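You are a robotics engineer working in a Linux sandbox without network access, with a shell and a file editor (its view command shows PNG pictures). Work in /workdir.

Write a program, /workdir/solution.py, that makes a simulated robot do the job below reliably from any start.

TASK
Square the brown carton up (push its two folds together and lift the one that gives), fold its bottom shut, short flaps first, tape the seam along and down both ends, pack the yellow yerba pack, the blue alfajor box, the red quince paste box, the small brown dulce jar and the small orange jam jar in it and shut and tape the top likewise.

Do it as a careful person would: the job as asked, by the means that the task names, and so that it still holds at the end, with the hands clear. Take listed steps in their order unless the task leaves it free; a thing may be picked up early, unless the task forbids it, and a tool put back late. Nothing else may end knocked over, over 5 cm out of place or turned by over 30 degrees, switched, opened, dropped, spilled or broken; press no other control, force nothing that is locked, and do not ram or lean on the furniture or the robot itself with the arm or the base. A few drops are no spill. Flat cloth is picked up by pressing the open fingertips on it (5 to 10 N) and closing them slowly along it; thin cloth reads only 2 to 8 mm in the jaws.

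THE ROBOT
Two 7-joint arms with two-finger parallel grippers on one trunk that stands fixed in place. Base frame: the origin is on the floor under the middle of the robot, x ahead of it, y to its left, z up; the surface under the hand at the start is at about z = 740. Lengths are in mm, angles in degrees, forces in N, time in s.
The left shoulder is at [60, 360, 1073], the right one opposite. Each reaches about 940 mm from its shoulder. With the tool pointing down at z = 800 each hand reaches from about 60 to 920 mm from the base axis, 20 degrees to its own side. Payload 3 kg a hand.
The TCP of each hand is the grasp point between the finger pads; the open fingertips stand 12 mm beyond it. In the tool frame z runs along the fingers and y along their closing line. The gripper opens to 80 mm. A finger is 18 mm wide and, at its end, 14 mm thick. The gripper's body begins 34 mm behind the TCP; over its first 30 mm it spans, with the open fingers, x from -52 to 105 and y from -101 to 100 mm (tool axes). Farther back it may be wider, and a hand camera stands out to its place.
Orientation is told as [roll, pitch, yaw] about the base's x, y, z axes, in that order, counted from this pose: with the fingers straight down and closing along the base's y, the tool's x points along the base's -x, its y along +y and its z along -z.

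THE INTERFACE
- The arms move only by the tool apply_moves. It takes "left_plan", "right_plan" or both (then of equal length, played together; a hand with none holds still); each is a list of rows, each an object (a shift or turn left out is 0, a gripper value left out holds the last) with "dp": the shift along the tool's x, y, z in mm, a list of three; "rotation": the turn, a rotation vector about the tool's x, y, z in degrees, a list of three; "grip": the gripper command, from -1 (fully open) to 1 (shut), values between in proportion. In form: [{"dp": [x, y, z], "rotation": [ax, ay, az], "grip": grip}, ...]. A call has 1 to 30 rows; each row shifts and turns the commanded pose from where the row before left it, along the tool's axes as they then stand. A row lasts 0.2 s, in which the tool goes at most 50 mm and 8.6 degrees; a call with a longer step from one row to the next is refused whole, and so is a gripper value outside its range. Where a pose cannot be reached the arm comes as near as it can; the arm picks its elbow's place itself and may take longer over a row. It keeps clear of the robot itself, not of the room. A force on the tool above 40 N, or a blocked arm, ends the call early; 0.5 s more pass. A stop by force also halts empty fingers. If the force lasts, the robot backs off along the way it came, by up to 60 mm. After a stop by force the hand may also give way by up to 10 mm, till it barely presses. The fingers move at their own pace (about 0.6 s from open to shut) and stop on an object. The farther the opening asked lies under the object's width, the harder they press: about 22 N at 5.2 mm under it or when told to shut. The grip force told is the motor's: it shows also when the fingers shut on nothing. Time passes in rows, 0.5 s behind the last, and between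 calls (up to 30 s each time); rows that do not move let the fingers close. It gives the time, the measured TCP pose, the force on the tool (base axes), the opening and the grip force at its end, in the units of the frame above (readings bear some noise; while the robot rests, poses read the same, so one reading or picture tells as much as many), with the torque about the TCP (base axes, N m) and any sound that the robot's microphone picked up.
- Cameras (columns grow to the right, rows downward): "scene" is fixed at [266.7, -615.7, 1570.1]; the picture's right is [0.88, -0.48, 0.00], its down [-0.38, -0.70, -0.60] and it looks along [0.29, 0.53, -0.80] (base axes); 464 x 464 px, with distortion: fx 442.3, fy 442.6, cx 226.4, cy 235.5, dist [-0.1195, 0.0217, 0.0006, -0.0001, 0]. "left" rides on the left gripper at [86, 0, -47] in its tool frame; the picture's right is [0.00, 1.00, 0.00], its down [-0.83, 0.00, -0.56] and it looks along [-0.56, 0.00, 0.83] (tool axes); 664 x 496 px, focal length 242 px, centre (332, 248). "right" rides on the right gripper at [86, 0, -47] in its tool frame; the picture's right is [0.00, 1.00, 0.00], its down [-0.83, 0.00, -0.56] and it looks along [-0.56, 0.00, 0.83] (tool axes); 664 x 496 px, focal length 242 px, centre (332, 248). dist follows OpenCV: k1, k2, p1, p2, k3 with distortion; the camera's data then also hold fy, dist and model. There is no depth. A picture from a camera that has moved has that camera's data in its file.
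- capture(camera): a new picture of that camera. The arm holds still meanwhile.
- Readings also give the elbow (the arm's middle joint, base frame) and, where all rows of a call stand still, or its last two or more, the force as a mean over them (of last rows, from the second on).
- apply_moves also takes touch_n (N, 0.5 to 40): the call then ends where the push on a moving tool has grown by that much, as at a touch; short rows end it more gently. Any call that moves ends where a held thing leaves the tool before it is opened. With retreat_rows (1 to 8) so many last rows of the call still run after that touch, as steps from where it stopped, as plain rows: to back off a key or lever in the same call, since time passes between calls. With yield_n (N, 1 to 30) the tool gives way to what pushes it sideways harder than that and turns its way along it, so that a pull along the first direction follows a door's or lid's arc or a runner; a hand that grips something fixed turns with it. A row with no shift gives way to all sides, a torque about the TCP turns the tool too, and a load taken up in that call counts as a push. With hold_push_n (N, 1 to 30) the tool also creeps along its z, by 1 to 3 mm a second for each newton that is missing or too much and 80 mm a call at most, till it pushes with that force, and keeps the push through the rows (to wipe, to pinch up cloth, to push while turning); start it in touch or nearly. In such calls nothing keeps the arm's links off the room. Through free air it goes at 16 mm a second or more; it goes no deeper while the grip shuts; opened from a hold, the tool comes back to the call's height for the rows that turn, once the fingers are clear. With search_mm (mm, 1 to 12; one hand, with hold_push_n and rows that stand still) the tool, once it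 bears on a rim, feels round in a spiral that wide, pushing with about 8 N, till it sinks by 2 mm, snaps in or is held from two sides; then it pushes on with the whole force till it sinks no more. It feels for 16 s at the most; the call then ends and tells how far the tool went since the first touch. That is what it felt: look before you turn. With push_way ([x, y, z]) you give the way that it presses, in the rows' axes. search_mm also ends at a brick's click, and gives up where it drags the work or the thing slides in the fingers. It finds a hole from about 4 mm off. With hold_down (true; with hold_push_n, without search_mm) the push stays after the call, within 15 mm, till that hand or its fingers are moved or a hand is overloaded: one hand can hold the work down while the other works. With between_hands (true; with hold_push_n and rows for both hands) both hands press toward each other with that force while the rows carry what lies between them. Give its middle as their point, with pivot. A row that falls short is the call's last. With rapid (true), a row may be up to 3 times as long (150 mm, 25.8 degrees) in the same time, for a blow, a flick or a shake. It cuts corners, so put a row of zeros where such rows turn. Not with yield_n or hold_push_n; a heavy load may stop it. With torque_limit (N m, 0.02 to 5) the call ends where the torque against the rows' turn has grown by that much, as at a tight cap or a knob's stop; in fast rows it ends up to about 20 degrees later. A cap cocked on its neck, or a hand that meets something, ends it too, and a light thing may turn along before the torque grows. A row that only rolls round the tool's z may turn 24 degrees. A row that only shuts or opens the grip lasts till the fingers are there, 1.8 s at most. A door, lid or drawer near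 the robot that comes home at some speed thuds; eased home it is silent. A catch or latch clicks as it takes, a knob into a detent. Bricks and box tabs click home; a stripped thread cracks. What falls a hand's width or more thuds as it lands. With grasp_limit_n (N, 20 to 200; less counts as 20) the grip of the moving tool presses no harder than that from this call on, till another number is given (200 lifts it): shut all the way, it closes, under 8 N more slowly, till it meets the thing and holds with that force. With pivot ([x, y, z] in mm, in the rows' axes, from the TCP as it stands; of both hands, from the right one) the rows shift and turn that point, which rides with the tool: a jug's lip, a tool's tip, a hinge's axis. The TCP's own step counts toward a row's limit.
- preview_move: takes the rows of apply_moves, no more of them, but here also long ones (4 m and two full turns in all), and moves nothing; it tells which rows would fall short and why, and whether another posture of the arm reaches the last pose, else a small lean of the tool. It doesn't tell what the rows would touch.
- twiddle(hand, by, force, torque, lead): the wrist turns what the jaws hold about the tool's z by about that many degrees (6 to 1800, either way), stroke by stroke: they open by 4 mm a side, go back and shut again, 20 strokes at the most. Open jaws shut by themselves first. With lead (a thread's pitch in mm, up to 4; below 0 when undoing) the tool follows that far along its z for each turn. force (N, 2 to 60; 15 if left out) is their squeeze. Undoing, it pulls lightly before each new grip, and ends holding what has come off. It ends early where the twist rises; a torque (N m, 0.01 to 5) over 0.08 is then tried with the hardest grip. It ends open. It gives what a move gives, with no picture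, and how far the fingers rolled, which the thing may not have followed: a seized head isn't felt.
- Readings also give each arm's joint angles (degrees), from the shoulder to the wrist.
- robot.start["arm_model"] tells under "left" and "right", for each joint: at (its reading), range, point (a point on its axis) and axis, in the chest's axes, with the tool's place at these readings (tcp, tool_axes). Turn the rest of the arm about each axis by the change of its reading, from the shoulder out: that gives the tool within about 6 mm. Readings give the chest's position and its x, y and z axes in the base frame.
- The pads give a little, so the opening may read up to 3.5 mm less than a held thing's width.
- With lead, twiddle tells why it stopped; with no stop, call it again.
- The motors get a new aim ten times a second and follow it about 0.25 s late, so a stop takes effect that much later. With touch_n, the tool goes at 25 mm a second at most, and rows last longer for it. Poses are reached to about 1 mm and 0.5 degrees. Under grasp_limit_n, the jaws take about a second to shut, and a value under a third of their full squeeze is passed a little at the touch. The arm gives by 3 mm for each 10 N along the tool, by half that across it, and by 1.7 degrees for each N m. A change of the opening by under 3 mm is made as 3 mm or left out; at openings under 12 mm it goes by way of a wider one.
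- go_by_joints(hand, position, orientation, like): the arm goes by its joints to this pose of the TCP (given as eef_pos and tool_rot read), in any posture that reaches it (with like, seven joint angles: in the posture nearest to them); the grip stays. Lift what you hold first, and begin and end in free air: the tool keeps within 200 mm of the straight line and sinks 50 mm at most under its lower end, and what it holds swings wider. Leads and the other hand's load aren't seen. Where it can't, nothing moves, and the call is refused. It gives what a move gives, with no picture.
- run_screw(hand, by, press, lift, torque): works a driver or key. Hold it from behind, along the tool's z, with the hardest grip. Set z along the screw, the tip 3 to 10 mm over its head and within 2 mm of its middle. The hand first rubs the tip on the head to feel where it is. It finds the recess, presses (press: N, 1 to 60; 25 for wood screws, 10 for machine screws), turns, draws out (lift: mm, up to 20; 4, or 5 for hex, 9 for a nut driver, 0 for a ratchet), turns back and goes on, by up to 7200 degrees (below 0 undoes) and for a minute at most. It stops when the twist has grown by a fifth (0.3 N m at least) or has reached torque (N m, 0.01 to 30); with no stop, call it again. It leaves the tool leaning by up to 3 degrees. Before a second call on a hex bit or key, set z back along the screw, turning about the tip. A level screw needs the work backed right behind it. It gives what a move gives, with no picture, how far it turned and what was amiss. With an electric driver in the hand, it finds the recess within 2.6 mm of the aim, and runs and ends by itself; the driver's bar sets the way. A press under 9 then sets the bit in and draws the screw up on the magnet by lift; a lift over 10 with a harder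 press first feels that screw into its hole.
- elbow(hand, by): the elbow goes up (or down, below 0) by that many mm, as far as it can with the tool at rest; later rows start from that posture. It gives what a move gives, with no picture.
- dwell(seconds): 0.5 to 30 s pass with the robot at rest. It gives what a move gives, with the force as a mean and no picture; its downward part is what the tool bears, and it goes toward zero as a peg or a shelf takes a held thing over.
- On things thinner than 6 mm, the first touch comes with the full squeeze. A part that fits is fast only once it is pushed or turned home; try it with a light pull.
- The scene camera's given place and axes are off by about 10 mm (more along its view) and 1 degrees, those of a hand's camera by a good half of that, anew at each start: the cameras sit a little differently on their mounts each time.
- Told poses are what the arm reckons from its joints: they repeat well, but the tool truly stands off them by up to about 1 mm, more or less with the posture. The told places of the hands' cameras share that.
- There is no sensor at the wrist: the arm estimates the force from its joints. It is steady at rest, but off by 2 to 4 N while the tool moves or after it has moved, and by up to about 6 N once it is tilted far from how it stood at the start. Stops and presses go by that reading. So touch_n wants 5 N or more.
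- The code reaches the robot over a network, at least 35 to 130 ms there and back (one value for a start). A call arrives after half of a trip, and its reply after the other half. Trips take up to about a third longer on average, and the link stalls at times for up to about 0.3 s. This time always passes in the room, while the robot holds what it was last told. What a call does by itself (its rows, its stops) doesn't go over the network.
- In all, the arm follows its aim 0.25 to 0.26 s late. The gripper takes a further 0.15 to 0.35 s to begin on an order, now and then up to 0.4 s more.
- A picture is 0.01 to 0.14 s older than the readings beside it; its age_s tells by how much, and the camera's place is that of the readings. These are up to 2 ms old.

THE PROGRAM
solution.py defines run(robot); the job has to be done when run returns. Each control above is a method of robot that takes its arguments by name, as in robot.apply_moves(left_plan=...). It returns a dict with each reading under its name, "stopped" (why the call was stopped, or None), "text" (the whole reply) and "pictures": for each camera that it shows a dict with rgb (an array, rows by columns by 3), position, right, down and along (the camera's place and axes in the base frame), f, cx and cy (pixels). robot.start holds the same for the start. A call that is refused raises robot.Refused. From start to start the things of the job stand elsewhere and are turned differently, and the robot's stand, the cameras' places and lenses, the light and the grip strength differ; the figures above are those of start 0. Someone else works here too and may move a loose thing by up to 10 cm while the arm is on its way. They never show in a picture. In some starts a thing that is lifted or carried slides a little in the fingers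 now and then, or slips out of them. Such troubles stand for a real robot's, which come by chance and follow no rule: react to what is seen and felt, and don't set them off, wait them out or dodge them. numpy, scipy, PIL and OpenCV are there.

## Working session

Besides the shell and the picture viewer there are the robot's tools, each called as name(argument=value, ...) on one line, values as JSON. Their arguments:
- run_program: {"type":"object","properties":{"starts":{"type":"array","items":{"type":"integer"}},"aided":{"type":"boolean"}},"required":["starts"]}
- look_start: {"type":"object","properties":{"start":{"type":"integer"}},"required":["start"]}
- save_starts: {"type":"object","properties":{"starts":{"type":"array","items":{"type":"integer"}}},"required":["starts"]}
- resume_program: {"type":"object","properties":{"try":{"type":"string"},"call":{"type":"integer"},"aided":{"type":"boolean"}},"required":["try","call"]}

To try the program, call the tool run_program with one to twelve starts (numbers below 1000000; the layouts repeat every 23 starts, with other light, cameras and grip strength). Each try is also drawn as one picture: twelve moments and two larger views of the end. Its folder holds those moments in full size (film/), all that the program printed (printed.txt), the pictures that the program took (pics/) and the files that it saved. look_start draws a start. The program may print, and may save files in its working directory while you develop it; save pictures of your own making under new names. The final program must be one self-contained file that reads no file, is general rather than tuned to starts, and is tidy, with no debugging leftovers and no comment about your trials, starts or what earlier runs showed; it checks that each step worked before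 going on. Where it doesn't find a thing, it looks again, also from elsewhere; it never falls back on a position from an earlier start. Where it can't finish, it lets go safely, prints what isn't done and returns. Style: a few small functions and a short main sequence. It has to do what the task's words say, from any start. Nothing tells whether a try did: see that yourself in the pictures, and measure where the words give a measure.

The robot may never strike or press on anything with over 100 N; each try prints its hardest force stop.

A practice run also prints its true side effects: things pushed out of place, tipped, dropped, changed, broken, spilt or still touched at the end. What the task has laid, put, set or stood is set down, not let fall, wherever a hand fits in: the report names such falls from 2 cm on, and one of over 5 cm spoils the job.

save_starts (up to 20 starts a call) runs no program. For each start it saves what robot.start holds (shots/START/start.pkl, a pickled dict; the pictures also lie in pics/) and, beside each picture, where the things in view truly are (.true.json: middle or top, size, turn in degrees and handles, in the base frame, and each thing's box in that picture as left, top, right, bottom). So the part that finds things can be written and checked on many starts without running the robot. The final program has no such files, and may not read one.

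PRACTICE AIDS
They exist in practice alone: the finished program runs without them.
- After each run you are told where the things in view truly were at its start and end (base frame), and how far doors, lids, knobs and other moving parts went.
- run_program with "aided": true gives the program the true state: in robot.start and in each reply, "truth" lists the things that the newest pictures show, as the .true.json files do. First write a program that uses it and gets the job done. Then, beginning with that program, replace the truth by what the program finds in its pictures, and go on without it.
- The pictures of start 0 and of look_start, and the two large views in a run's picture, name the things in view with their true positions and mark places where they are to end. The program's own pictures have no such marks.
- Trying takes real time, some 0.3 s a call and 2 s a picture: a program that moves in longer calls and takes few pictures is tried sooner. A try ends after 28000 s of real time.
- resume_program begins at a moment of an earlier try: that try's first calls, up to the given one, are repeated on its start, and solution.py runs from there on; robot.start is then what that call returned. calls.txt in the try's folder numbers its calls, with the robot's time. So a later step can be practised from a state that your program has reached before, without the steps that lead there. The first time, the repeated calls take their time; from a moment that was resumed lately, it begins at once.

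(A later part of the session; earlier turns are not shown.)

```bash
cd /workdir/dev; cat src/a_base.py src/b_cam.py
```

```text
import cv2
import numpy as np
from scipy.optimize import least_squares
from scipy.spatial.transform import Rotation

HANDS = ('left', 'right')


class Trouble(Exception):
    """A step did not work."""


def require(condition, complaint):
    if not condition:
        raise Trouble(complaint)


# ---------------------------------------------------------------- poses (4 x 4, mm and degrees)

def shift(x=0.0, y=0.0, z=0.0):
    pose = np.eye(4)
    pose[:3, 3] = x, y, z
    return pose


def spin(vector):
    pose = np.eye(4)
    pose[:3, :3] = Rotation.from_rotvec(vector, degrees=True).as_matrix()
    return pose


def rx(a): return spin([a, 0, 0])
def ry(a): return spin([0, a, 0])
def rz(a): return spin([0, 0, a])
def sin(a): return np.sin(np.radians(a))
def cos(a): return np.cos(np.radians(a))
def inv(pose): return np.linalg.inv(pose)
def norm(v): return np.linalg.norm(v, axis=-1)
def unit(v): return v / norm(v)[..., None]
def dot(a, b): return (a * b).sum(-1)
def wrap(a, period=360): return (a + period / 2) % period - period / 2
def heading(pose): return np.degrees(np.arctan2(pose[1, 0], pose[0, 0]))
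def rotvec(pose): return Rotation.from_matrix(pose[:3, :3]).as_rotvec(degrees=True)
def apply(pose, points): return np.asarray(points, float) @ pose[:3, :3].T + pose[:3, 3]
def place(x, y, z, yaw): return shift(x, y, z) @ rz(yaw)
def raised(pose, height): return shift(0, 0, height) @ pose
def apart(a, b): return norm(a[:3, 3] - b[:3, 3]) + 2 * norm(rotvec(inv(a) @ b))


DOWN = ry(180)                      # fingers down, closing along y, camera towards -x
MIRROR = np.diag([1.0, -1.0, 1.0, 1.0])


def blend(a, b, f):
    pose = a @ spin(f * rotvec(inv(a) @ b))
    pose[:3, 3] = a[:3, 3] + f * (b[:3, 3] - a[:3, 3])
    return pose


def refine(plan, step, turn):
    """Splits the legs of a plan {hand: poses} evenly, for all its hands alike."""
    out = {hand: [poses[0]] for hand, poses in plan.items()}
    for k in range(1, len(next(iter(plan.values())))):
        legs = [inv(poses[k - 1]) @ poses[k] for poses in plan.values()]
        n = int(max(max(norm(leg[:3, 3]) / step, norm(rotvec(leg)) / turn) for leg in legs)) + 1
        for hand, poses in plan.items():
            out[hand] += [blend(poses[k - 1], poses[k], i / n) for i in range(1, n + 1)]
    return out


def pair(frames, poses):
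    """The left hand takes these poses in these frames, the right one their mirror images."""
    frames = frames if isinstance(frames, list) else [frames] * len(poses)
    return {'left': [f @ p for f, p in zip(frames, poses)],
            'right': [f @ MIRROR @ p @ MIRROR for f, p in zip(frames, poses)]}


def part(plan, start, stop=None):
    return {hand: poses[start:stop] for hand, poses in plan.items()}


def at(frame, strokes):
    """Puts strokes, which are pairs of a step length and a plan, into a frame."""
    return [(step, {hand: [frame @ pose for pose in poses] for hand, poses in plan.items()}) for step, plan in strokes]


def joined(strokes):
    plan = {hand: [pose for _, plan in strokes for pose in plan.get(hand, ())] for hand in HANDS}
    return {hand: poses for hand, poses in plan.items() if poses}


# ---------------------------------------------------------------- the arms

SHOULDER = np.array([60.0, -360.0, 1073.0])         # of the right arm; the left is its mirror image
LOW = np.array([-164, -99, -164, 6, -164, -33, -209.0])
HIGH = np.array([164, 99, 164, 174, 164, 179, 119.0])
HAND_BALLS = np.array([[0, y, z, 24] for y in (-78, -39, 0, 39, 78) for z in (-57, -85)]
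                      + [[0, y, -8, 18] for y in (-40, 0, 40)]
                      + [[86, 0, -70, 21], [50, 0, -88, 14], [-35, 0, -62, 18], [44, -44, -125, 30],
                         [0, 0, -135, 45], [0, 0, -170, 46], [0, 0, -207, 50]], float)


def sided(hand, pose):
    return MIRROR @ pose @ MIRROR if hand == 'left' else pose


def links(hand, q):
    """Elbows, wrists and tool poses for rows of joint angles."""
    def turned(axes, angles): return Rotation.from_euler(axes, angles, degrees=True).as_matrix()
    upper = turned('ZYZ', q[:, :3])
    elbow = SHOULDER + upper @ [82.5, 0, 316]
    fore = upper @ turned('Y', q[:, 3:4])
    wrist = elbow + fore @ [-82.5, 0, 384]
    head = fore @ turned('ZY', q[:, 4:6])
    tool = np.tile(np.eye(4), (len(q), 1, 1))
    tool[:, :3, :3], tool[:, :3, 3] = head @ turned('Z', q[:, 6:]), wrist + head @ [-88, 0, 207]
    side = [1, -1, 1] if hand == 'left' else 1
    return elbow * side, wrist * side, sided(hand, tool)


def postures(hand, pose):
    """The joint angles that reach a pose, for many values of the last joint."""
    def angle(a, b, axis): return np.degrees(np.arctan2(dot(np.cross(a, b), axis), dot(a, b)))
    x, y, z, p = sided(hand, pose)[:3].T
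    q7 = np.arange(LOW[6] + 1, HIGH[6], 4.0)
    offset = np.outer(cos(q7), x) - np.outer(sin(q7), y)
    a6 = np.cross(z, offset)
    reach = p - 207 * z + 88 * offset - SHOULDER
    r, upper, fore = norm(reach), np.hypot(316, 82.5), np.hypot(384, 82.5)
    bend1, bend2 = np.arctan2(82.5, 316), np.arctan2(82.5, 384)
    found = []
    with np.errstate(invalid='ignore'):
        q4 = 180 + np.degrees(bend1 + bend2 - np.arccos((upper ** 2 + fore ** 2 - r ** 2) / (2 * upper * fore)))
        along = unit(reach - a6 * dot(reach, a6)[:, None])
        c = np.cos(np.arccos((fore ** 2 + r ** 2 - upper ** 2) / (2 * fore * r)) + bend2) * r / dot(reach, along)
        for sign in (1, -1):
            a5 = along * c[:, None] + sign * np.cross(a6, along) * np.sqrt(1 - c * c)[:, None]
            a4 = unit(np.cross(reach, a5))
            a3 = a5 * cos(q4)[:, None] - np.cross(a4, a5) * sin(q4)[:, None]
            for front in (1, -1):
                q1 = np.degrees(np.arctan2(front * a3[:, 1], front * a3[:, 0]))
                a2 = np.column_stack([-sin(q1), cos(q1), 0 * q1])
                found.append(np.column_stack([q1, front * np.degrees(np.arccos(a3[:, 2])), angle(a2, a4, a3), q4,
                                              angle(a4, a6, a5), angle(a5, z[None], a6), q7]))
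        q = np.vstack(found)
        return q[((q > LOW) & (q < HIGH)).all(1) & (np.abs(q[:, 0]) < 115)]


def balls(hand, q, load=()):
    """Balls that cover an arm, its hand and the load: centres (rows of q, balls, 3) and radii."""
    elbow, wrist, tool = links(hand, q)
    local = np.vstack([HAND_BALLS, *load])
    on_hand = np.einsum('nij,bj->nbi', tool[:, :3, :3], local[:, :3]) + tool[:, None, :3, 3]
    on_arm = np.stack([wrist + (elbow - wrist) * f for f in np.linspace(0, 1, 6)], 1)
    return np.concatenate([on_hand, on_arm], 1), np.concatenate([local[:, 3], np.full(6, 70.0)])


def block(pose, xs, ys, zs, pad=0):
    """An obstacle: a box in the given frame, padded all round."""
    low, high = np.array([xs, ys, zs], float).T
    return inv(pose @ shift(*(low + high) / 2)), (high - low) / 2, pad


def clearance(points, radii, blocks):
    """The least gap between each row of balls and the obstacles."""
    gap = np.full(points.shape[:-2], 1e3)
    for to_local, half, pad in blocks:
        d = np.abs(apply(to_local, points)) - half
        gap = np.minimum(gap, (norm(np.maximum(d, 0)) + np.minimum(d.max(-1), 0) - radii - pad).min(-1))
    return gap


BODY = [block(np.eye(4), (-200, 130), (-250, 250), (0, 1100)), block(np.eye(4), (-200, 140), (-450, 450), (0, 950)),
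        *(block(np.eye(4), (60, 60), (y, y), (740, 1073), 120) for y in (-360, 360))]


def best_chain(hand, poses, blocks, near=None):
    """The postures along a path that keep farthest from joint limits and obstacles: (margin, postures)."""
    rows = []
    for pose in refine({hand: poses}, 90, 15)[hand]:
        q = postures(hand, pose)
        if not len(q):
            return -99, None
        points, radii = balls(hand, q)
        arm = clearance(points[:, -6:], radii[-6:], blocks + BODY)
        merit = np.minimum.reduce([np.minimum(q - LOW, HIGH - q).min(1), q[:, 3] - 35, arm, (points[:, -1, 2] - 1000) / 4])
        state = np.column_stack([q[:, 3:], points[:, -1] / 4])
        cost = 0.02 * np.abs(q[:, :3]).sum(1) + (1400 - points[:, -1, 2]) / 60 - 0.1 * merit
        if rows:
            _, last, last_merit, last_cost, _ = rows[-1]
            jump = np.abs(state[:, None] - last[None]).max(2)
            through = np.where(jump < 30, np.minimum(last_merit[None], merit[:, None]), -99)
            total = last_cost[None] + cost[:, None] + 0.1 * jump
            back = (np.minimum(through, 18) - 0.04 * total).argmax(1)
            merit, cost = through[np.arange(len(q)), back], total[np.arange(len(q)), back]
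        else:
            back = np.zeros(len(q), int)
            cost = cost + (0 if near is None else 0.2 * np.abs(q - near).max(1))
        rows.append((q, state, merit, cost, back))
    k = (np.minimum(rows[-1][2], 18) - 0.04 * rows[-1][3]).argmax()
    margin, chain = rows[-1][2][k], []
    for q, _, _, _, back in rows[::-1]:
        chain.insert(0, q[k])
        k = back[k]
    return margin, np.array(chain)


def swept(poses, local):
    """The balls that ride with a frame, at all of its poses."""
    return np.vstack([np.column_stack([apply(pose, local[:, :3]), local[:, 3]]) for pose in poses])


def least_gap(spheres, blocks):
    return clearance(spheres[:, :3], spheres[:, 3], blocks)


class Rig:
    """The robot: readings, straight moves and planned travel."""

    def __init__(self, robot):
        self.robot = robot
        self.load = {hand: () for hand in HANDS}
        self.read(robot.start)
        self.aim = dict(self.pose)

    def read(self, reply):
        self.reply = reply
        self.pose = {hand: shift(*reply[hand + '_eef_pos']) @ rz(yaw) @ ry(pitch) @ rx(roll) @ DOWN
                     for hand in HANDS for roll, pitch, yaw in [reply[hand + '_tool_rot']]}
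        self.q, self.force, self.opening = ({hand: np.array(reply[f'{hand}_{key}'], float) for hand in HANDS}
                                            for key in ('joint angles', 'wrist_force', 'opening'))
        return reply

    def move(self, plan, step=40, **options):
        """Follows {hand: poses} in straight legs. Returns what was heard; a touch (touch_n) ends it early."""
        path = refine({hand: [self.aim[hand], *poses] for hand, poses in plan.items()}, step, np.clip(step / 4, 2, 7))
        heard = ''
        for k in range(0, len(next(iter(path.values()))) - 1, 30):
            rows = {}
            for hand, poses in part(path, k, k + 31).items():
                legs = [inv(a) @ b for a, b in zip(poses, poses[1:])]
                rows[hand + '_plan'] = [{'dp': leg[:3, 3].tolist(), 'rotation': rotvec(leg).tolist()} for leg in legs]
                self.aim[hand] = poses[-1]
            reply = self.read(self.robot.apply_moves(**rows, **options))
            heard += ''.join(line for line in reply['text'].splitlines() if line.startswith('heard'))
            errors = [inv(self.aim[hand]) @ self.pose[hand] for hand in plan]
            if reply['stopped'] or any(norm(e[:3, 3]) > 18 or norm(rotvec(e)) > 8 for e in errors):
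                self.aim.update({hand: self.pose[hand] for hand in plan})
                if 'touch_n' in options and reply['stopped']:
                    break
                raise Trouble(reply['stopped'] or 'an arm fell short of its aim')
        return heard

    def follow(self, strokes):
        return ''.join(self.move(plan, step) for step, plan in strokes)

    def nudge(self, hands, offset, **options):
        """Shifts hands along the base's axes."""
        return self.move({hand: [shift(*offset) @ self.aim[hand]] for hand in hands}, **options)

    def grip(self, hands, opening, limit=200):
        rows = {hand + '_plan': [{'grip': float(np.clip(1 - opening / 40, -1, 1))}] for hand in hands}
        self.read(self.robot.apply_moves(**rows, grasp_limit_n=limit))

    def rest(self, seconds):
        self.read(self.robot.dwell(seconds=seconds))

    def gaps(self, hand, q, blocks):
        """The least gaps to the obstacles and to the other arm, for rows of joint angles."""
        other = HANDS[hand == 'left']
        points, radii = balls(hand, q, self.load[hand])
        others, sizes = balls(other, self.q[other][None], self.load[other])
        upper = np.linspace(sided(other, shift(*SHOULDER))[:3, 3], others[0, -1], 5)
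        between = norm(points[:, :, None] - np.vstack([others[0], upper])) - radii[:, None] - np.append(sizes, [75] * 5)
        return clearance(points, radii, blocks + BODY), between.min((1, 2))

    def route(self, hand, goal, blocks, distance):
        """Joint angles along a free way to the goal, if there is one: two trees grow towards each other."""
        start, rng = self.q[hand], np.random.default_rng(distance)
        ends = list(zip((start, goal), *self.gaps(hand, np.array([start, goal]), blocks)))

        def advance(a, b):
            way = np.linspace(a, b, int(np.abs(b - a).max() / 2.5) + 2)
            need = np.min([np.array(gaps)[:, None] - 3 + np.abs(way - end).max(1) / 2 for end, *gaps in ends], 0)
            free = (np.array(self.gaps(hand, way, blocks)) > np.minimum(need, [[35], [distance]])).all(0)
            return b if free.all() else way[max(free.argmin() - 2, 0)]

        trees = [[start]], [[goal]]
        for attempt in range(1500):
            target = start + (goal - start) * rng.random() + rng.normal(0, min(attempt, 10 + attempt / 20), 7)
            target = np.clip(target, LOW + 8, HIGH - 8)
            for tree in trees[::-1] if attempt % 2 else trees:
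                path = tree[norm(np.array([p[-1] for p in tree]) - target).argmin()]
                target = advance(path[-1], target)
                tree.append(path + [target])
            if norm(trees[0][-1][-1] - trees[1][-1][-1]) == 0:
                stops, way = trees[0][-1][1:] + trees[1][-1][-2::-1], [start]
                while stops:
                    k = max([0] + [k for k, stop in enumerate(stops) if advance(way[-1], stop) is stop])
                    way += list(np.linspace(way[-1], stops[k], int(np.abs(stops[k] - way[-1]).max() / 35) + 2)[1:])
                    stops = stops[k + 1:]
                return way[1:]
        return []

    def travel(self, hand, poses, blocks, work=None):
        """Goes round the obstacles to the first pose, in a posture from which the others can be followed."""
        outward = np.array([0, 40 if hand == 'left' else -40, 15])
        for distance in (70, 95, 120):
            for _ in range(4):
                if self.gaps(hand, self.q[hand][None], [])[1] < distance:
                    self.nudge([hand], outward)
            for k in range(7):
                margin, chain = best_chain(hand, [shift(*k * outward) @ poses[0], *poses],
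                                           blocks if work is None else work, self.q[hand])
                if margin < -5:
                    raise Trouble(f'a place is out of the {hand} arm\'s reach')
                if self.gaps(hand, chain[:1], [])[1] > distance:
                    break
            way = self.route(hand, chain[0], blocks, distance)
            if way and all(self.hop(hand, q) for q in way):
                return self.move({hand: poses[:1]})
        raise Trouble(f'the {hand} arm finds no free way')

    def hop(self, hand, q):
        pose = links(hand, q[None])[2][0]
        r = (pose @ DOWN)[:3, :3]
        yaw = np.degrees(np.arctan2(r[1, 0], r[0, 0]))
        r = rz(-yaw)[:3, :3] @ r
        angles = [np.degrees(np.arctan2(-r[1, 2], r[1, 1])), np.degrees(np.arctan2(-r[2, 0], r[0, 0])), yaw]
        try:
            reply = self.read(self.robot.go_by_joints(hand=hand, position=pose[:3, 3].tolist(),
                                                      orientation=[float(a) for a in angles], like=q.tolist()))
        except self.robot.Refused:
            return False
        self.aim[hand] = self.pose[hand] if reply['stopped'] else pose
        if reply['stopped']:
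            raise Trouble(reply['stopped'])
        return True


# ---------------------------------------------------------------- pictures

TABLE = 740.0
UNSEEN = 0.4                        # the likeness given to what a picture does not show
# hue, saturation and least brightness, once the table's colour is balanced
COLOURS = {'card': (25, 39, 0.39, 1.1, 0.12), 'tape': (23, 37, 0.65, 1.1, 0.15), 'red': (-15, 14, 0.35, 1.1, 0.12),
           'orange': (16, 28, 0.55, 1.1, 0.38), 'yellow': (41, 75, 0.45, 1.1, 0.12), 'green': (72, 160, 0.1, 0.6, 0.08),
           'blue': (185, 240, 0.14, 1.1, 0.1), 'white': (-999, 999, -1, 0.225, 0.45), 'pale': (20, 90, -1, 0.6, 0.35)}


def box(xs, ys, zs):
    return np.array([(x, y, z) for x in xs for y in ys for z in zs], float)


def drum(x, y, radius, zs):
    return np.array([(x + radius * cos(a), y + radius * sin(a), z) for a in range(0, 360, 15) for z in zs])


def pick(image, spots, outside=UNSEEN):
    """The image's values at these pixel positions."""
    flat = spots.reshape(-1, 2).astype(np.float32)
    rows = np.resize(flat, (len(flat) // 1000 + 1, 1000, 2))
    values = cv2.remap(image, rows, None, cv2.INTER_LINEAR, borderValue=outside)
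    return values.reshape(-1, *image.shape[2:])[:len(flat)].reshape(spots.shape[:-1] + image.shape[2:])


class Camera:
    """What is known about a hand camera: the error of its mount and its colour balance."""

    def __init__(self):
        self.mount, self.gain = np.eye(4), np.ones(3)


class View:
    """A picture from a hand camera."""

    def __init__(self, camera, picture):
        self.camera, self.rgb = camera, np.asarray(picture['rgb'], np.uint8)
        self.focal, self.centre = picture['f'], np.array([picture['cx'], picture['cy']]) - 0.5
        self.told = shift(*picture['position'])
        self.told[:3, :3] = np.column_stack([picture['right'], picture['down'], picture['along']])
        self.smooth = cv2.GaussianBlur(self.rgb.astype(np.float32) / 255, (0, 0), 0.8)
        self.robot = self.hidden = np.zeros(self.rgb.shape[:2], np.uint8)

    @property
    def pose(self):
        return self.told @ self.camera.mount

    def project(self, points):
        pose = self.pose
        p = (points - pose[:3, 3]) @ pose[:3, :3]
        return self.centre + self.focal * p[..., :2] / np.maximum(p[..., 2:], 5)

    def cover(self, parts):
        """The pixels that these convex parts cover."""
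        mask = np.zeros_like(self.hidden)
        for points in parts:
            cv2.fillConvexPoly(mask, cv2.convexHull((8 * self.project(points)).clip(-1e5, 1e5).astype(np.int32)), 1, shift=3)
        return mask

    def mask_robot(self, parts, spheres):
        self.robot = self.hidden = self.cover(parts)
        for (*centre, radius), depth in zip(spheres, apply(inv(self.pose), spheres[:, :3])[:, 2]):
            if depth > 1.2 * radius:
                size = self.focal * radius * norm(centre - self.pose[:3, 3]) / depth ** 2
                cv2.circle(self.robot, self.project(np.array(centre)).astype(int).tolist(), int(size), 1, -1)

    def likeness(self, colour):
        """How much each pixel has this colour, from 0 to 1."""
        hue, saturation, value = cv2.split(cv2.cvtColor(self.smooth * self.camera.gain.astype(np.float32), cv2.COLOR_RGB2HSV))
        hue, (h0, h1, s0, s1, v0) = wrap(hue - 120) + 120, COLOURS[colour]
        margin = np.minimum.reduce([(hue - h0) / 4, (h1 - hue) / 4, (saturation - s0) / 0.06, (s1 - saturation) / 0.06,
                                    (value - v0) / 0.08])
        return np.where(self.hidden, UNSEEN, np.clip(0.5 + margin, 0, 1)).astype(np.float32)

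    def features(self):
        keys, codes = cv2.SIFT_create(1500, contrastThreshold=0.015, enable_precise_upscale=True).detectAndCompute(
            cv2.cvtColor(self.rgb, cv2.COLOR_RGB2GRAY), 1 - self.hidden)
        spots = (np.array([k.pt for k in keys]) - self.centre) / self.focal
        return np.column_stack([spots, np.ones(len(spots))]), np.sqrt(codes / codes.sum(1, keepdims=True))


def ray_miss(a, rays_a, b, rays_b):
    """By how much (about pixels) the rays of two cameras miss each other."""
    between = inv(a) @ b
    essential = np.cross(between[:3, 3], between[:3, :3].T).T
    line_a, line_b = rays_b @ essential.T, rays_a @ essential
    return 240 * dot(rays_a, line_a) / np.hypot(norm(line_a[..., :2]), norm(line_b[..., :2]))


def calibrate(views, cameras):
    """Finds how the cameras really sit, from spots that the views share, and balances their colours on the table."""
    def residuals(x):
        for camera, error in zip(cameras, x.reshape(-1, 6)):
            camera.mount = shift(*error[:3]) @ spin(error[3:] / 10)
        return np.concatenate([ray_miss(a.pose, p, b.pose, q) for a, p, b, q in matches] + [x / 15])

    found, x = [view.features() for view in views], np.zeros(6 * len(cameras))
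    for gate, scale in ((14, 2), (4, 0.7), (1.5, 0.4)):
        matches = []
        for i, j in zip(*np.triu_indices(len(views), 1)):
            (p, codes_p), (q, codes_q) = found[i], found[j]
            unlike = np.sqrt(np.maximum(2 - 2 * codes_p @ codes_q.T, 0))
            unlike[np.abs(ray_miss(views[i].pose, p[:, None], views[j].pose, q[None])) > gate] = 2
            best, (first, second) = unlike.argmin(1), np.partition(unlike, 1, 1)[:, :2].T
            good = (first < 0.45) & (first < 0.75 * second) & (unlike.argmin(0)[best] == np.arange(len(p)))
            matches.append((views[i], p[good], views[j], q[best[good]]))
        x = least_squares(residuals, x, loss='cauchy', f_scale=scale).x
    residuals(x)
    top = box(range(300, 1000, 10), range(-750, 350, 10), [TABLE])
    for camera in cameras:
        rgb = np.vstack([pick(view.smooth, view.project(top), 0) for view in views if view.camera is camera])
        rgb = rgb[(rgb.min(1) > 0.25) & (rgb.max(1) < 0.94)]
        tint = rgb / rgb[:, 1:2]
        camera.gain = [1.1, 1, 0.8] / np.median(tint[(np.abs(tint - [1.1, 1, 0.8]) < 0.1).all(1)], 0)


def search(views, maps, parts, starts):
    """The place (x, y, yaw) near one of the starts where the parts cover most of their colour, and their rims least."""
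    def merit(places):
        turned = (points[:, 0] + 1j * points[:, 1]) * np.exp(1j * np.radians(places[..., 2:]))
        turned += places[..., :1] + 1j * places[..., 1:2]
        placed = np.stack(np.broadcast_arrays(turned.real, turned.imag, points[:, 2] + TABLE), -1)
        return sum(pick(likeness, view.project(placed)) for view, likeness in zip(views, maps)) @ weights

    rng, inner, outer = np.random.default_rng(0), [], []
    for points in parts:
        middle, (a, b) = points.mean(0), rng.choice(points, (2, 120 // len(parts)))
        inner += list(middle + 0.9 * (a + (b - a) * rng.random((len(a), 1)) - middle))
        upper = points[points[:, 2] >= middle[2]]
        outer += list(upper + 9 * unit((upper - middle) * [1, 1, 0]))
    points = np.array(inner + outer)
    weights = np.array([1 / len(inner)] * len(inner) + [-0.3 / len(outer)] * len(outer))
    best = starts[np.argsort(-merit(starts))[:24]]
    for size in 0.7 ** np.arange(9):
        trials = best[:, None] + size * rng.normal(0, (25, 25, 15), (len(best), 24, 3)) * (np.arange(24) > 0)[:, None]
        best = trials[np.arange(len(best)), merit(trials).argmax(1)]
    return best[merit(best).argmax()]


def outline(view, likeness, parts, reach):
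    """Spots along the parts' outline: their two corners, share and normal, and where the picture has that edge."""
    rows, first = [], 0
    for points in parts:
        uv = view.project(points)
        hull = cv2.convexHull(uv.astype(np.float32), returnPoints=False).ravel()
        for i, j in zip(hull, np.roll(hull, -1)):
            n = min(int(norm(uv[j] - uv[i]) / 5) + 1, 40)
            rows += [(first + i, first + j, (k + 0.5) / n) for k in range(n) if norm(uv[j] - uv[i]) > 0.5]
        first += len(points)
    (i, j), share, corners = np.array(rows)[:, :2].T.astype(int), np.array(rows)[:, 2:], np.vstack(parts)
    spots = view.project(corners[i] + (corners[j] - corners[i]) * share)
    normal = unit(view.project(corners[j]) - view.project(corners[i]))[:, ::-1] * [1, -1]
    steps = np.arange(-reach - 2, reach + 2.1, 0.25)
    line = spots[:, None] + steps[:, None] * normal[:, None]
    free = (pick(view.cover(parts), spots + 3 * normal, 1) == 0) & (pick(view.hidden, line, 1).max(1) == 0)
    colour, rgb = pick(likeness, line), pick(view.smooth, line)
    drop = colour[:, :-16] - colour[:, 16:]
    best = (drop * norm(rgb[:, 11:-5] - rgb[:, 5:-11])).argmax(1)
    offset = np.where(drop[np.arange(len(best)), best] > 0.35, steps[best + 8], np.nan)
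    return [a[free] for a in (i, j, share, normal, dot(spots, normal) + offset)]


def fit(views, maps, model, state):
    """Fits a model's place (x, y, yaw) and shape to its outline. Also gives the share of the outline that agrees."""
    def parts(x): return [apply(place(*x[:2], TABLE, x[2]), points) for points in model(*x[3:])]

    def misses(x):
        corners = np.vstack(parts(x))
        return np.concatenate([dot(view.project(corners[i] + (corners[j] - corners[i]) * share), normal) - edge
                               for view, (i, j, share, normal, edge) in zip(views, outlines)])

    for reach, scale in ((12, 3), (8, 1.5), (4, 0.8), (3, 0.6)):
        outlines, start = [outline(view, likeness, parts(state), reach) for view, likeness in zip(views, maps)], state
        state = least_squares(lambda x: np.append(np.nan_to_num(misses(x)), (x - start) / 8), start, loss='cauchy', f_scale=scale).x
    return state, (np.abs(misses(state)) < 2).sum() / max(len(misses(state)), 30)


def unfold(views, maps, model, pose, shape):
    """The angles of a model's hinged parts at which it covers most of its colour."""
    def merit(angles):
        parts = [apply(pose, points) for points in model(*angles)]
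        return sum((likeness[view.cover(parts) > 0] - 0.5).sum() for view, likeness in zip(views, maps))

    for k in range(len(shape)):
        trials = [np.array(shape) + change * np.eye(len(shape))[k] for change in range(-120, 121, 10)]
        shape = max(trials, key=lambda angles: merit(angles) - 3 * abs(angles[k] - shape[k]))
    return shape


def locate(views, colour, model, guess, shape, area=None, turn=90):
    """Finds a thing near the guessed pose or, given an area's (x, y), anywhere: pose, shape and how well it fits."""
    maps, parts, rng = [view.likeness(colour) for view in views], model(*shape), np.random.default_rng(0)
    if area is None:
        starts = [*guess[:2, 3], heading(guess)] + rng.normal(0, (20, 20, 8), (200, 3))
    else:
        middle = np.vstack(parts).mean(0)
        chance = sum(pick(likeness, view.project(np.insert(area, 2, TABLE + middle[2], 1))) for view, likeness in zip(views, maps))
        yaws = heading(guess) + rng.uniform(-turn, turn, 2500)
        spots = rng.choice(area, 2500, p=chance.astype(float) ** 6 / (chance.astype(float) ** 6).sum())
        starts = np.column_stack([spots - np.outer(cos(yaws), middle[:2]) - np.outer(sin(yaws), [-middle[1], middle[0]]), yaws])
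    trials = [search(views, maps, parts, starts)] + [[*guess[:2, 3], heading(guess)]] * (area is None)
    state, quality = max((fit(views, maps, model, np.append(trial, shape)) for trial in trials), key=lambda found: found[1])
    if len(shape) and quality < 0.8:
        shape = unfold(views, maps, model, place(*state[:2], TABLE, state[2]), state[3:])
        state, quality = max((state, quality), fit(views, maps, model, np.append(state[:3], shape)), key=lambda found: found[1])
    return place(*state[:2], TABLE, state[2]), state[3:], quality
```

```bash
cd /workdir/dev; cat src/c_things.py src/d_scene.py src/e_plans.py
```

```text
# ---------------------------------------------------------------- the things, as convex parts above the table

GOODS = {'yerba pack': ('yellow', 115, 55, 60), 'alfajor box': ('blue', 110, 52, 52), 'quince box': ('red', 75, 32, 45),
         'dulce jar': ('white', 51, 51, 68), 'jam jar': ('orange', 51, 51, 68)}
TRAY_FLOOR = 5
BOTTOM_UP, UPRIGHT = 181, 101       # the height of the walls' upper edge


def tube_parts(angle):
    """The carton on a long wall, opened by the angle; y points to the fold that stays down, x to the top flaps."""
    def walls(half, inset):
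        rise = shift(0, -160 * cos(angle), 160 * sin(angle))
        frames = ((shift(0, 120, 3.5) @ rx(180), 240), (shift(0, -120, 3.5) @ rx(180 - angle), 160),
                  (rise @ shift(0, -120, 3.5), 240), (rise @ shift(0, 120, 3.5) @ rx(-angle), 160))
        return np.vstack([apply(frame, box((-half, half), (inset, length - inset), (0, 3.5))) for frame, length in frames])
    return [walls(130.5, 3), walls(50.5, 0)]


def standing(height):
    """The standing carton, x along it, by how far its upper flaps are folded in: left, right, far and near."""
    def ring(long, short, zs):
        return np.vstack([box((-long, long), (-83.3, 83.3), zs), box((-123, 123), (-short, short), zs)])

    def parts(*angles):
        hinges = ((0, 81.75, 117.5, 0.5), (180, 81.75, 117.5, 0.5), (-90, 122, 77, -3), (90, 122, 77, -3))
        return [np.vstack([ring(119.5, 80, (height - UPRIGHT, height)), ring(113, 76, [0])])] + [
            apply(rz(yaw) @ shift(0, out, height + up) @ rx(angle), box((-half, half), (-1.75, 1.75), (0, 81)))
            for (yaw, out, half, up), angle in zip(hinges, angles)]
    return parts


class Thing:
    """Something on the table: its colour, the parts that have it, the boxes to keep clear of, and its last known place."""

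    def __init__(self, name, colour, model, boxes=None, shape=(), turn=90):
        self.name, self.colour, self.model, self.fixed, self.shape, self.turn = name, colour, model, boxes, shape, turn
        self.pose, self.on_table = None, False

    def boxes(self):
        corners = np.vstack(self.model(*self.shape))
        local = self.fixed or [(np.eye(4), *zip(corners.min(0), corners.max(0)))]
        return [(self.pose @ frame, *spans) for frame, *spans in local]

    def middle(self):
        return np.mean([apply(frame, box(*spans)) for frame, *spans in self.boxes()], (0, 1))


def good(name):
    colour, length, width, height = GOODS[name]
    top, half = TRAY_FLOOR + height, np.array([[-length, length], [-width, width]]) / 2
    if length > width:
        shown = box(*half - [-0.7, 0.7], (TRAY_FLOOR + 1, top - 1))
    else:
        shown = drum(0, 0, width / 2 - 1, (top - (4 if colour == 'white' else 28), top - 2.5))
    return Thing(name, colour, lambda: [shown], [(np.eye(4), *half, (0, top))])


def inventory():
    return [Thing('carton', 'card', tube_parts, shape=(2,), turn=50),
            Thing('leaflet', 'white', lambda: [apply(ry(36), box((0, 2), (-210, 210), (0, 328)))],
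                  [(ry(36), (0, 60), (-210, 210), (0, 328))], turn=20),
            Thing('tape gun', 'red', lambda: [box((-152, -23.8), (-27, -7), (16, 44)), drum(36.3, 9.3, 38, (53.4, 53.9))],
                  [(np.eye(4), (-153, -20), (-30, -4), (0, 45)), (np.eye(4), (-19, 89), (-45, 63), (0, 58)),
                   (np.eye(4), (80, 153), (-63, 10), (0, 58))]),
            *map(good, GOODS),
            Thing('tray', 'green', lambda: [np.vstack([drum(x, y, 15, (0, 12)) for x in (-85, 85) for y in (-135, 135)])])]


# ---------------------------------------------------------------- knowing where things are

# places of the left and the right camera for looking round: x, y, z, yaw and pitch of the hand
LOOKOUTS = [((400, 200, 1250, 0, 15), (400, -300, 1250, 0, 15)), ((580, 20, 1200, 70, 0), (560, -600, 1200, 90, 10)),
            ((580, 200, 1170, 0, 15), (500, -600, 1170, 0, 15)), ((600, 400, 1200, -90, 10), (540, -130, 1200, -70, 0)),
            ((520, 100, 1180, -40, -10), (520, -400, 1180, 10, -12)), ((380, 180, 1130, -30, -10), (380, -330, 1130, 20, -10))]


class Scene:
    """The robot's idea of the table and of what is on it."""

    def __init__(self, rig):
        self.rig, self.cameras = rig, {hand: Camera() for hand in HANDS}
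        self.things = {thing.name: thing for thing in inventory()}
        self.carton, self.gun = self.things['carton'], self.things['tape gun']
        self.edge, self.top = 250, TABLE + 220      # until it is surveyed, the table counts as full
        self.held = {}                              # hand: the thing and where the hand took it

    def others(self, *left_out):
        return [thing for thing in self.things.values() if thing.on_table and thing not in left_out]

    def blocks(self, *left_out, table=True):
        top = [block(np.eye(4), (self.edge, 1400), (-1100, 600), (600, self.top))]
        return top * table + [block(*extent) for thing in self.others(*left_out) for extent in thing.boxes()]

    def look(self, hand):
        rig, other = self.rig, HANDS[hand == 'left']
        view = View(self.cameras[hand], rig.robot.capture(camera=hand)['pictures'][hand])
        gap = rig.opening[hand] / 2
        own = [np.vstack([box((-11, 11), side * (gap + np.array([-3, 17])), [14]),
                          box((-13, 15), side * (gap + np.array([-3, 30])), [-38])]) for side in (-1, 1)]
        centres, radii = balls(other, rig.q[other][None], rig.load[other])
        view.mask_robot([apply(rig.pose[hand], points) for points in own + [box((-20, 0), (-100, 100), (-36, -34))]],
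                        np.column_stack([centres[0], radii + 6]))
        return view

    def look_round(self):
        views = []
        for places in LOOKOUTS:
            poses = [place(x, y, z, yaw) @ ry(pitch) @ DOWN @ shift(-86, 0, 47) for x, y, z, yaw, pitch in places]
            for hand, pose in zip(HANDS, poses):
                self.rig.travel(hand, [pose], self.blocks())
            views += [self.look(hand) for hand in HANDS]
        return views

    def survey(self):
        self.rig.grip(HANDS, 80)
        views = self.look_round()
        calibrate(views, list(self.cameras.values()))
        lines = box(range(120, 600, 2), range(-700, 300, 20), [TABLE]).reshape(240, -1, 3)
        pale = sum(pick(view.likeness('pale'), view.project(lines)) for view in views).mean(1)
        self.edge = 126 + 2 * int(np.argmax(pale[6:] - pale[:-6]))
        for thing in self.things.values():
            self.find(thing, views)
        self.top = TABLE

    def watch(self, thing, hands=HANDS, turn=0):
        """Pictures of a thing from above and from the side of each hand."""
        x, y, z = thing.middle()
        wide, height = thing is self.carton, max(2 * z - TABLE + 90, TABLE + 320)
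        for hand in hands:
            yaw = {'left': -110, 'right': 70}[hand] * wide + turn
            poses = [place(x, y, height, yaw + aside) @ shift(-60 - 170 * wide - back) @ ry(-15 * wide) @ DOWN
                     for back in (0, 100) for aside in (0, 20, -20, 40, -40, 60, -60)]
            self.rig.grip([hand], 80)
            self.rig.travel(hand, [next((p for p in poses if best_chain(hand, [p], self.blocks())[0] > 12), poses[0])], self.blocks())
        return [self.look(hand) for hand in hands]

    def spot(self, thing, views, anywhere):
        """Fits a thing to the views, leaving out what other things hide."""
        for view in views:
            def distance(item): return norm(item.middle() - view.pose[:3, 3])
            screens = [other for other in self.others(thing) if other.middle()[2] > TABLE + 12
                       and (anywhere or distance(other) < distance(thing))]
            view.hidden = view.robot | view.cover([apply(frame, box(*spans)) for other in screens for frame, *spans in other.boxes()])
        area = box(range(self.edge - 20, self.edge + 780, 6), range(-950, 450, 6), [0])[:, :2] if anywhere else None
        return locate(views, thing.colour, thing.model, np.eye(4) if thing.pose is None else thing.pose, thing.shape, area, thing.turn)

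    def find(self, thing, views=None, hands=HANDS):
        """Brings a thing's place and shape up to date, looking again from elsewhere if need be. Returns the views."""
        for attempt in range(4):
            if attempt or not views:
                views = self.look_round() if thing.pose is None or attempt == 3 else self.watch(thing, hands, (0, 30, -30)[attempt])
            found = [] if thing.pose is None else [self.spot(thing, views, False)]
            if not found or found[0][2] < 0.6:
                found.append(self.spot(thing, views, True))
            pose, shape, quality = max(found, key=lambda result: result[2])
            if quality > (0.25 if thing.name == 'leaflet' else 0.45):
                thing.pose, thing.shape, thing.on_table = pose, shape, True
                return views
        raise Trouble(f'the {thing.name} is not to be found')

    def expect(self, pose=None, model=None, shape=None):
        """Looks for the carton as a step should have left it. Returns the views."""
        carton = self.carton
        before = carton.pose, carton.model, carton.shape
        carton.pose, carton.model, carton.shape = (old if new is None else new for old, new in zip(before, (pose, model, shape)))
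        try:
            return self.find(carton)
        except Trouble:
            carton.pose, carton.model, carton.shape = before
            raise

    def approach(self, strokes, opening, *touched):
        """Takes the hands round everything to where the strokes begin."""
        for hand, poses in joined(strokes).items():
            if opening is not None:
                self.rig.grip([hand], opening)
            self.rig.travel(hand, poses, self.blocks(), self.blocks(*touched))

    def reach(self, strokes, opening):
        """Approaches the carton, and makes sure that it has not been moved meanwhile."""
        carton, seen = self.carton, self.carton.pose
        self.approach(strokes, opening, carton)
        views = [self.look(hand) for hand in HANDS]
        pose, _, quality = self.spot(carton, views, False)
        if quality < 0.4:
            pose, _, quality = self.spot(carton, views, True)
        if quality > 0.4 and apart(pose, seen) > 12:
            self.find(carton)
            require(apart(carton.pose, seen) < 8, 'the carton has been moved')
            self.approach(strokes, opening, carton)

    def choose_site(self, places, costs, tasks, spheres, slide=None):
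        """The best of the places (x, y, yaw) for tasks made in the carton's frame: clear of all things, and in reach."""
        def margins(site):
            if slide is not None:
                gaps = [least_gap(swept([blend(self.carton.pose, site, f)], slide), things) for f in np.linspace(0, 1, 9)]
                yield 30 + 3 * (min(gaps) - min(gaps[0], 10))
            for k, (hand, poses) in enumerate(list(ways)):
                ways.insert(0, ways.pop(k))
                yield 1.5 * best_chain(hand, [site @ pose for pose in poses], everything)[0] + 3

        things, everything = self.blocks(self.carton, table=False), self.blocks(self.carton)
        ways = [way for strokes in tasks for way in joined(strokes).items()]
        spheres = np.vstack([spheres] + [swept(poses, HAND_BALLS) for _, poses in ways])
        sites = [place(x, y, TABLE, yaw) for x, y, yaw in places]
        hopes = np.array([min(least_gap(swept([site], spheres), things), 30) for site in sites]) - costs
        best, chosen = -999, None
        for k in np.argsort(-hopes):
            value = hopes[k]
            for margin in margins(sites[k]) if value > best else ():
                value = min(value, margin - costs[k])
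                if value <= best:
                    break
            if value > best:
                best, chosen = value, sites[k]
        return chosen


# ---------------------------------------------------------------- strokes, mostly in the carton's frame

def skin(parts):
    """Balls without size all over convex parts."""
    points = [a + (b - a) * f for corners in parts for a in corners[::2] for b in corners[1::2] for f in np.linspace(0, 1, 9)]
    return np.insert(np.unique(np.round(np.array(points) / 10) * 10, axis=0), 3, 0, 1)


def drag_strokes(start, end):
    """The open right fingertips press on the flat carton and draw it along."""
    way = [blend(start, end, f) @ shift(0, -80, 16.5) @ DOWN for f in np.linspace(0, 1, 5)]
    return [(25, {'right': [raised(way[0], 90), raised(way[0], 20)]}), (4, {'right': way[:1]}), (12, {'right': way[1:]}),
            (40, {'right': [raised(way[-1], 90)]})]


def slid(angle):
    return 60 * (1 - cos(min(angle, 90)))


def stop_pose(angle, gap=0, up=0):
    """The edges of both left fingertips against the fold that stays on the table."""
    lean = max(3, angle - 58)
    return shift(0, 120 - slid(angle) + gap, 1.9 + 22 * sin(lean) + up) @ rx(-lean) @ rz(-90) @ DOWN @ shift(9, 0, -12)


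def straddle(angle, gap=0, up=0):
    """The outer finger of the open right hand behind the fold that rises, the inner one over the wall next to it."""
    press = np.interp(angle, (45, 75, 90, 110, 150), (0.5, 3, 5, 4, -1))
    height = 160 * sin(max(angle, 2)) + 3.5 - press + up
    return shift(0, -120 - slid(angle) - 160 * cos(angle) - gap, height) @ rx(8) @ DOWN @ shift(0, 40, -12)


def squaring_strokes(start):
    """Both folds are pushed together and one is lifted; then the right hand takes it past square, so that it stays."""
    def both(*stations): return {'left': [stop_pose(*s) for s in stations], 'right': [straddle(*s) for s in stations]}
    push = [(a, np.interp(a, (0, 2, 6, 15, 30, 60), (-1, -7, -8, -5, -3, 0))) for a in (0, 2, 6, 15, 30, 45, 60, 75, 85, 93)]
    return at(shift(0, slid(start)), [
        (25, both((start, 12, 100), (start, 12, 14))), (5, both((start, 12), *(s for s in push if s[0] >= start))),
        (20, {'left': [stop_pose(93, 25, 25), stop_pose(80, 70, 130), stop_pose(70, 150, 230)]}),
        (6, {'right': [straddle(a) for a in (100, 110, 122)]}), (2.5, {'right': [straddle(a) for a in (127, 132)]}),
        (8, {'right': [straddle(a, 0, 2.5) for a in (120, 110, 100, 90)] + [straddle(80, 0, 8), straddle(75, 10, 12)]}),
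        (40, {'right': [straddle(75, 10, 110)]})])


def turning_strokes(start, end, size, contact, roll, turn):
    """The fingertips of both hands clamp a box of this size, turn it about y, and set it down."""
    def clamp(*stations):
        frames = [blend(start, end, f) @ shift(*apply(shift(0, 0, z) @ ry(turn * f), (0, 0, contact))) for f, z, _ in stations]
        return pair(frames, [shift(0, size[1] / 2 + gap + 9 * abs(sin(lean))) @ ry(roll + turn * f) @ rx(lean - 90) @ rz(90)
                             @ DOWN @ shift(0, 0, -12) for f, _, gap in stations for lean in [14 * cos(roll + turn * f)]])
    first, top, last = size[2] / 2, np.hypot(size[0], size[2]) / 2 + 15, size[0 if turn == 90 else 2] / 2
    near, away = clamp((0, first, 22)), clamp((1, last - 1, 22))
    return [(40, {hand: [raised(near[hand][0], 130), *near[hand]] for hand in HANDS}), (8, clamp((0, first, 6))),
            (3, clamp((0, first, -4.5))), (15, clamp((0, top, -4.5))),
            (20, clamp(*((f, top, -4.5) for f in np.linspace(0, 1, 13)), (1, last + 8, -4.5))),
            (3, clamp((1, last - 1, -4.5))), (6, away), (40, {hand: [raised(away[hand][0], 130)] for hand in HANDS})]


def standing_up_strokes(tube, angle, end):
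    return turning_strokes(tube @ shift(0, -115 * cos(angle) / sin(angle)), end @ rz(-90), (260, 247, 167), 32, -45, 90)


def flipping_strokes(start, end):
    return turning_strokes(start, end, (247, 167, 184), 25, -180, 180)


def sliding_strokes(start, end, camera):
    """The left hand pinches a standing long flap and slides the carton along."""
    way = [blend(start, end, f) @ shift(0, 81.75, BOTTOM_UP + 62) @ rz(camera) @ DOWN for f in np.linspace(0, 1, 9)]
    return [(20, {'left': [raised(way[0], 70), way[0]]}), (15, {'left': way[1:]}), (30, {'left': [raised(way[-1], 70)]})]


def on_flap(half, hinge, r, angle, across=0):
    """A point on the outside of the flap that is hinged at y = half and folded in by the angle."""
    return shift(across, half, hinge) @ rx(angle) @ shift(0, 2, r) @ rx(-angle)


def end_push(r, angle, lean, camera, height, across):
    """The inner finger of the open hand on a short flap; y points to that end, and the camera to x = camera."""
    return on_flap(121.5, height - 2, r, angle, across) @ rx(-lean) @ shift(0, 50, 11) @ rz(90 + 90 * camera) @ DOWN


def bridge(angle):
    """The outer finger of the open hand on a short top flap, the other one reaching over the middle."""
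    return on_flap(121.5, UPRIGHT - 2, 70 + max(angle, 0) / 30, angle, -50) @ shift(0, -41 - angle / 15) @ ry(6) @ DOWN @ shift(8, 0, -11)


def side_push(r, angle, height, lean):
    """Both fingertips on the left long flap."""
    edge = np.interp(angle, (30, 90), (9, -7))
    return on_flap(81.75, height + 2, r, angle) @ rx(-lean) @ rz(-90) @ DOWN @ shift(edge, 0, -11)


def bottom_ends_strokes():
    """The short bottom flaps go far in, so that they stay down by themselves."""
    way = [end_push(*s, 1, BOTTOM_UP, -10) for s in ((60, -30, 30), (55, 0, 30), (55, 30, 30), (48, 50, 30), (48, 70, 30),
                                                     (48, 90, 30), (45, 120, 30), (42, 130, 25), (38, 140, 20), (35, 150, 15))]
    return [(25, pair(rz(-90), [raised(way[0], 110), way[0]])), (6, pair(rz(-90), way[1:])),
            (10, pair(rz(-90), way[-2:4:-1] + [shift(0, 30, 110) @ way[3]]))]


def bottom_sides_strokes():
    way = [side_push(r, a, BOTTOM_UP, 30) for r, a in ((60, -30), (55, 0), (55, 30), (52, 60), (48, 80), (48, 94))]
    return [(25, pair(np.eye(4), [raised(way[0], 90), way[0]])), (7, pair(np.eye(4), way[1:])),
            (12, pair(np.eye(4), way[-2:1:-1] + [shift(0, 50, 90) @ way[2]]))]


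def spreading_strokes():
    """Fingertips inside the long top flaps bend them outwards."""
    def inside(angle):
        return shift(0, 81.75, UPRIGHT + 2) @ rx(-angle) @ shift(0, -2, 58) @ rx(angle - 8) @ rz(-90) @ DOWN @ shift(-9, 0, -12)
    return [(20, pair(np.eye(4), [shift(0, 80, 90) @ inside(-12), raised(inside(-12), 50), inside(-12)])),
            (7, pair(np.eye(4), [inside(a) for a in np.linspace(0, 68, 6)])),
            (15, pair(np.eye(4), [inside(34), inside(5), raised(inside(5), 90)]))]


def top_ends_strokes():
    """The left hand folds the far short flap and comes down on the near one, which the right hand folds and leaves."""
    stations = ((-18, -18, 66, -8), (0, 0, 66, -8), (20, 20, 64, -3), (40, 40, 60, 2), (40, 70, 52, 8), (40, 97, 45, 12),
                (65, 97, 45, 12), (88, 97, 45, 12))
    plan = {'left': [rz(-90) @ bridge(far) for far, *_ in stations],
            'right': [rz(90) @ end_push(r, near, lean, -1, UPRIGHT, -12) for _, near, r, lean in stations]}
    return [(20, {hand: [raised(poses[0], 70), poses[0]] for hand, poses in plan.items()}), (7, part(plan, 1)),
            (10, {'right': [shift(*d) @ plan['right'][-1] for d in ((-10, -5, 30), (-20, -55, 75), (-20, -150, 115))]})]


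def top_sides_strokes():
    """The right long flap takes the short ones over from the left hand, which then folds the other long flap."""
    def pushes(*stations): return [side_push(r, angle, UPRIGHT, 42) for r, angle in stations]
    right = [rz(180) @ pose for pose in pushes(*((68, a) for a in (-50, -30, -10, 10, 30, 45)), (60, 70), (50, 85), (48, 95))]
    left, held = pushes((68, -50), (68, -30), (68, 0), (68, 30), (58, 60), (50, 85), (48, 95)), rz(-90) @ bridge(88)
    back = pushes((48, 70), (48, 50), (48, 30)) + [shift(0, 60, 100) @ side_push(58, 20, UPRIGHT, 42)]
    return [(25, {'right': [shift(0, -20, 90) @ right[0], right[0]]}), (8, {'right': right[1:6]}),
            (12, {'left': [shift(0, 10, 50) @ held, shift(0, 80, 130) @ held, raised(left[0], 90)]}), (8, {'right': right[6:]}),
            (8, {'left': left}), (12, pair(np.eye(4), back))]


# the hand leans so that the handle lies against its camera; the roll's weight would turn the gun in the fingers otherwise
GUN_GRASP = shift(-38, -17, 29) @ ry(-19) @ DOWN
GUN_BALLS = np.array([(-138, -17, 29, 20), (-100, -17, 29, 20), (35, 9, 29, 60), (95, -20, 29, 42), (135, -42, 29, 36)], float)


def taping_strokes(height, press=0):
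    """The gun's roller goes up the far end, along the seam and down the near end, where the blade cuts the tape."""
    def gun(*stations):
        return {'right': [shift(x, 0, height + 3.75 + z) @ ry(90 - tilt) @ rx(90) @ shift(-141.5, 50.5, -29) @ GUN_GRASP
                          for x, z, tilt in stations]}
    return [(20, gun((150, 40, 0), (150, -44, 0))), (3, gun((127 - press, -44, 0))), (5, gun((127 - press, -10, 0))),
            (3, gun((127, 0, 0), (127, 15, 0), (121, 15, 0), (114, 9.5, 0))), (8, gun((40, 9.5, 0))),
            (8, gun((-110, 9.5, 36))), (4, gun((-124, 10, 44), (-145, 8, 55), (-144, -9, 55), (-125, -11, 55), (-125, -40, 55))),
            (4, gun((-127, -40, 48), (-128, -40, 39))), (10, gun((-165, -40, 39), (-175, 30, 39)))]


def holding_strokes(height, x):
    """The open left fingertips hold both long flaps down."""
    def over(*heights): return {'left': [shift(x, 0, height + z) @ DOWN for z in heights]}
    return [(25, over(100, 70)), (8, over(7.75)), (20, over(55, 100))]


# where each good is let down (x, tilt); how it may be held (y, pitch, side); how the shut fingers then shove it
# (x, z, tilt), and how far they open to press it against the end
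BOX_HOLDS = ((-8, 12, -1), (-8, 12, 1), (0, 25, -1), (0, 25, 1))
PACKING = {'yerba pack': ((-38, -22), BOX_HOLDS, ((0, 46, 0), (-12, 46, -8)), 80),
           'alfajor box': ((24, 10), BOX_HOLDS, ((-24, 52, -10), (14, 46, 0)), 70),
           'quince box': ((-24, -10), BOX_HOLDS, ((10, 41, 0), (-12, 41, 0)), 0),
           'dulce jar': ((15, 0), ((30, 25, -1), (-30, -5, 1)), (), 0),
           'jam jar': ((15, 0), ((-30, -5, -1), (30, 25, 1)), (), 0)}
GRIP_DEPTH = 5


def slot(x, z, tilt, y, pitch, side):
    """The left hand in the carton, closing along it, with its camera to the side and the fingers swung to x by the tilt."""
    return shift(x, y * side, z) @ ry(-tilt) @ rz(-90 * side) @ ry(pitch) @ DOWN


def packing_strokes(name, hold):
    (x, tilt), (_, _, width, height) = PACKING[name][0], GOODS[name]
    z = 3.5 + (height - GRIP_DEPTH) * cos(tilt) + width / 2 * abs(sin(tilt))
    return [(20, {'left': [slot(0, 290, 0, *hold), slot(0, 120, 0, *hold), slot(x, z + 14, tilt, *hold)]}),
            (3, {'left': [slot(x, z - 4, tilt, *hold)]}), (15, {'left': [slot(x / 2, height + 40, 0, *hold)]}),
            (30, {'left': [slot(0, 120, 0, *hold), slot(0, 270, 0, 0, 18, hold[2])]})]


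def shoving_strokes(name, side):
    behind, against = PACKING[name][2]
    way = [slot(*station, -8, 12, side) for station in ((behind[0], GOODS[name][3] + 30, behind[2]), behind, against)]
    return [(10, {'left': way[:2]}), (5, {'left': way[2:]})]
```

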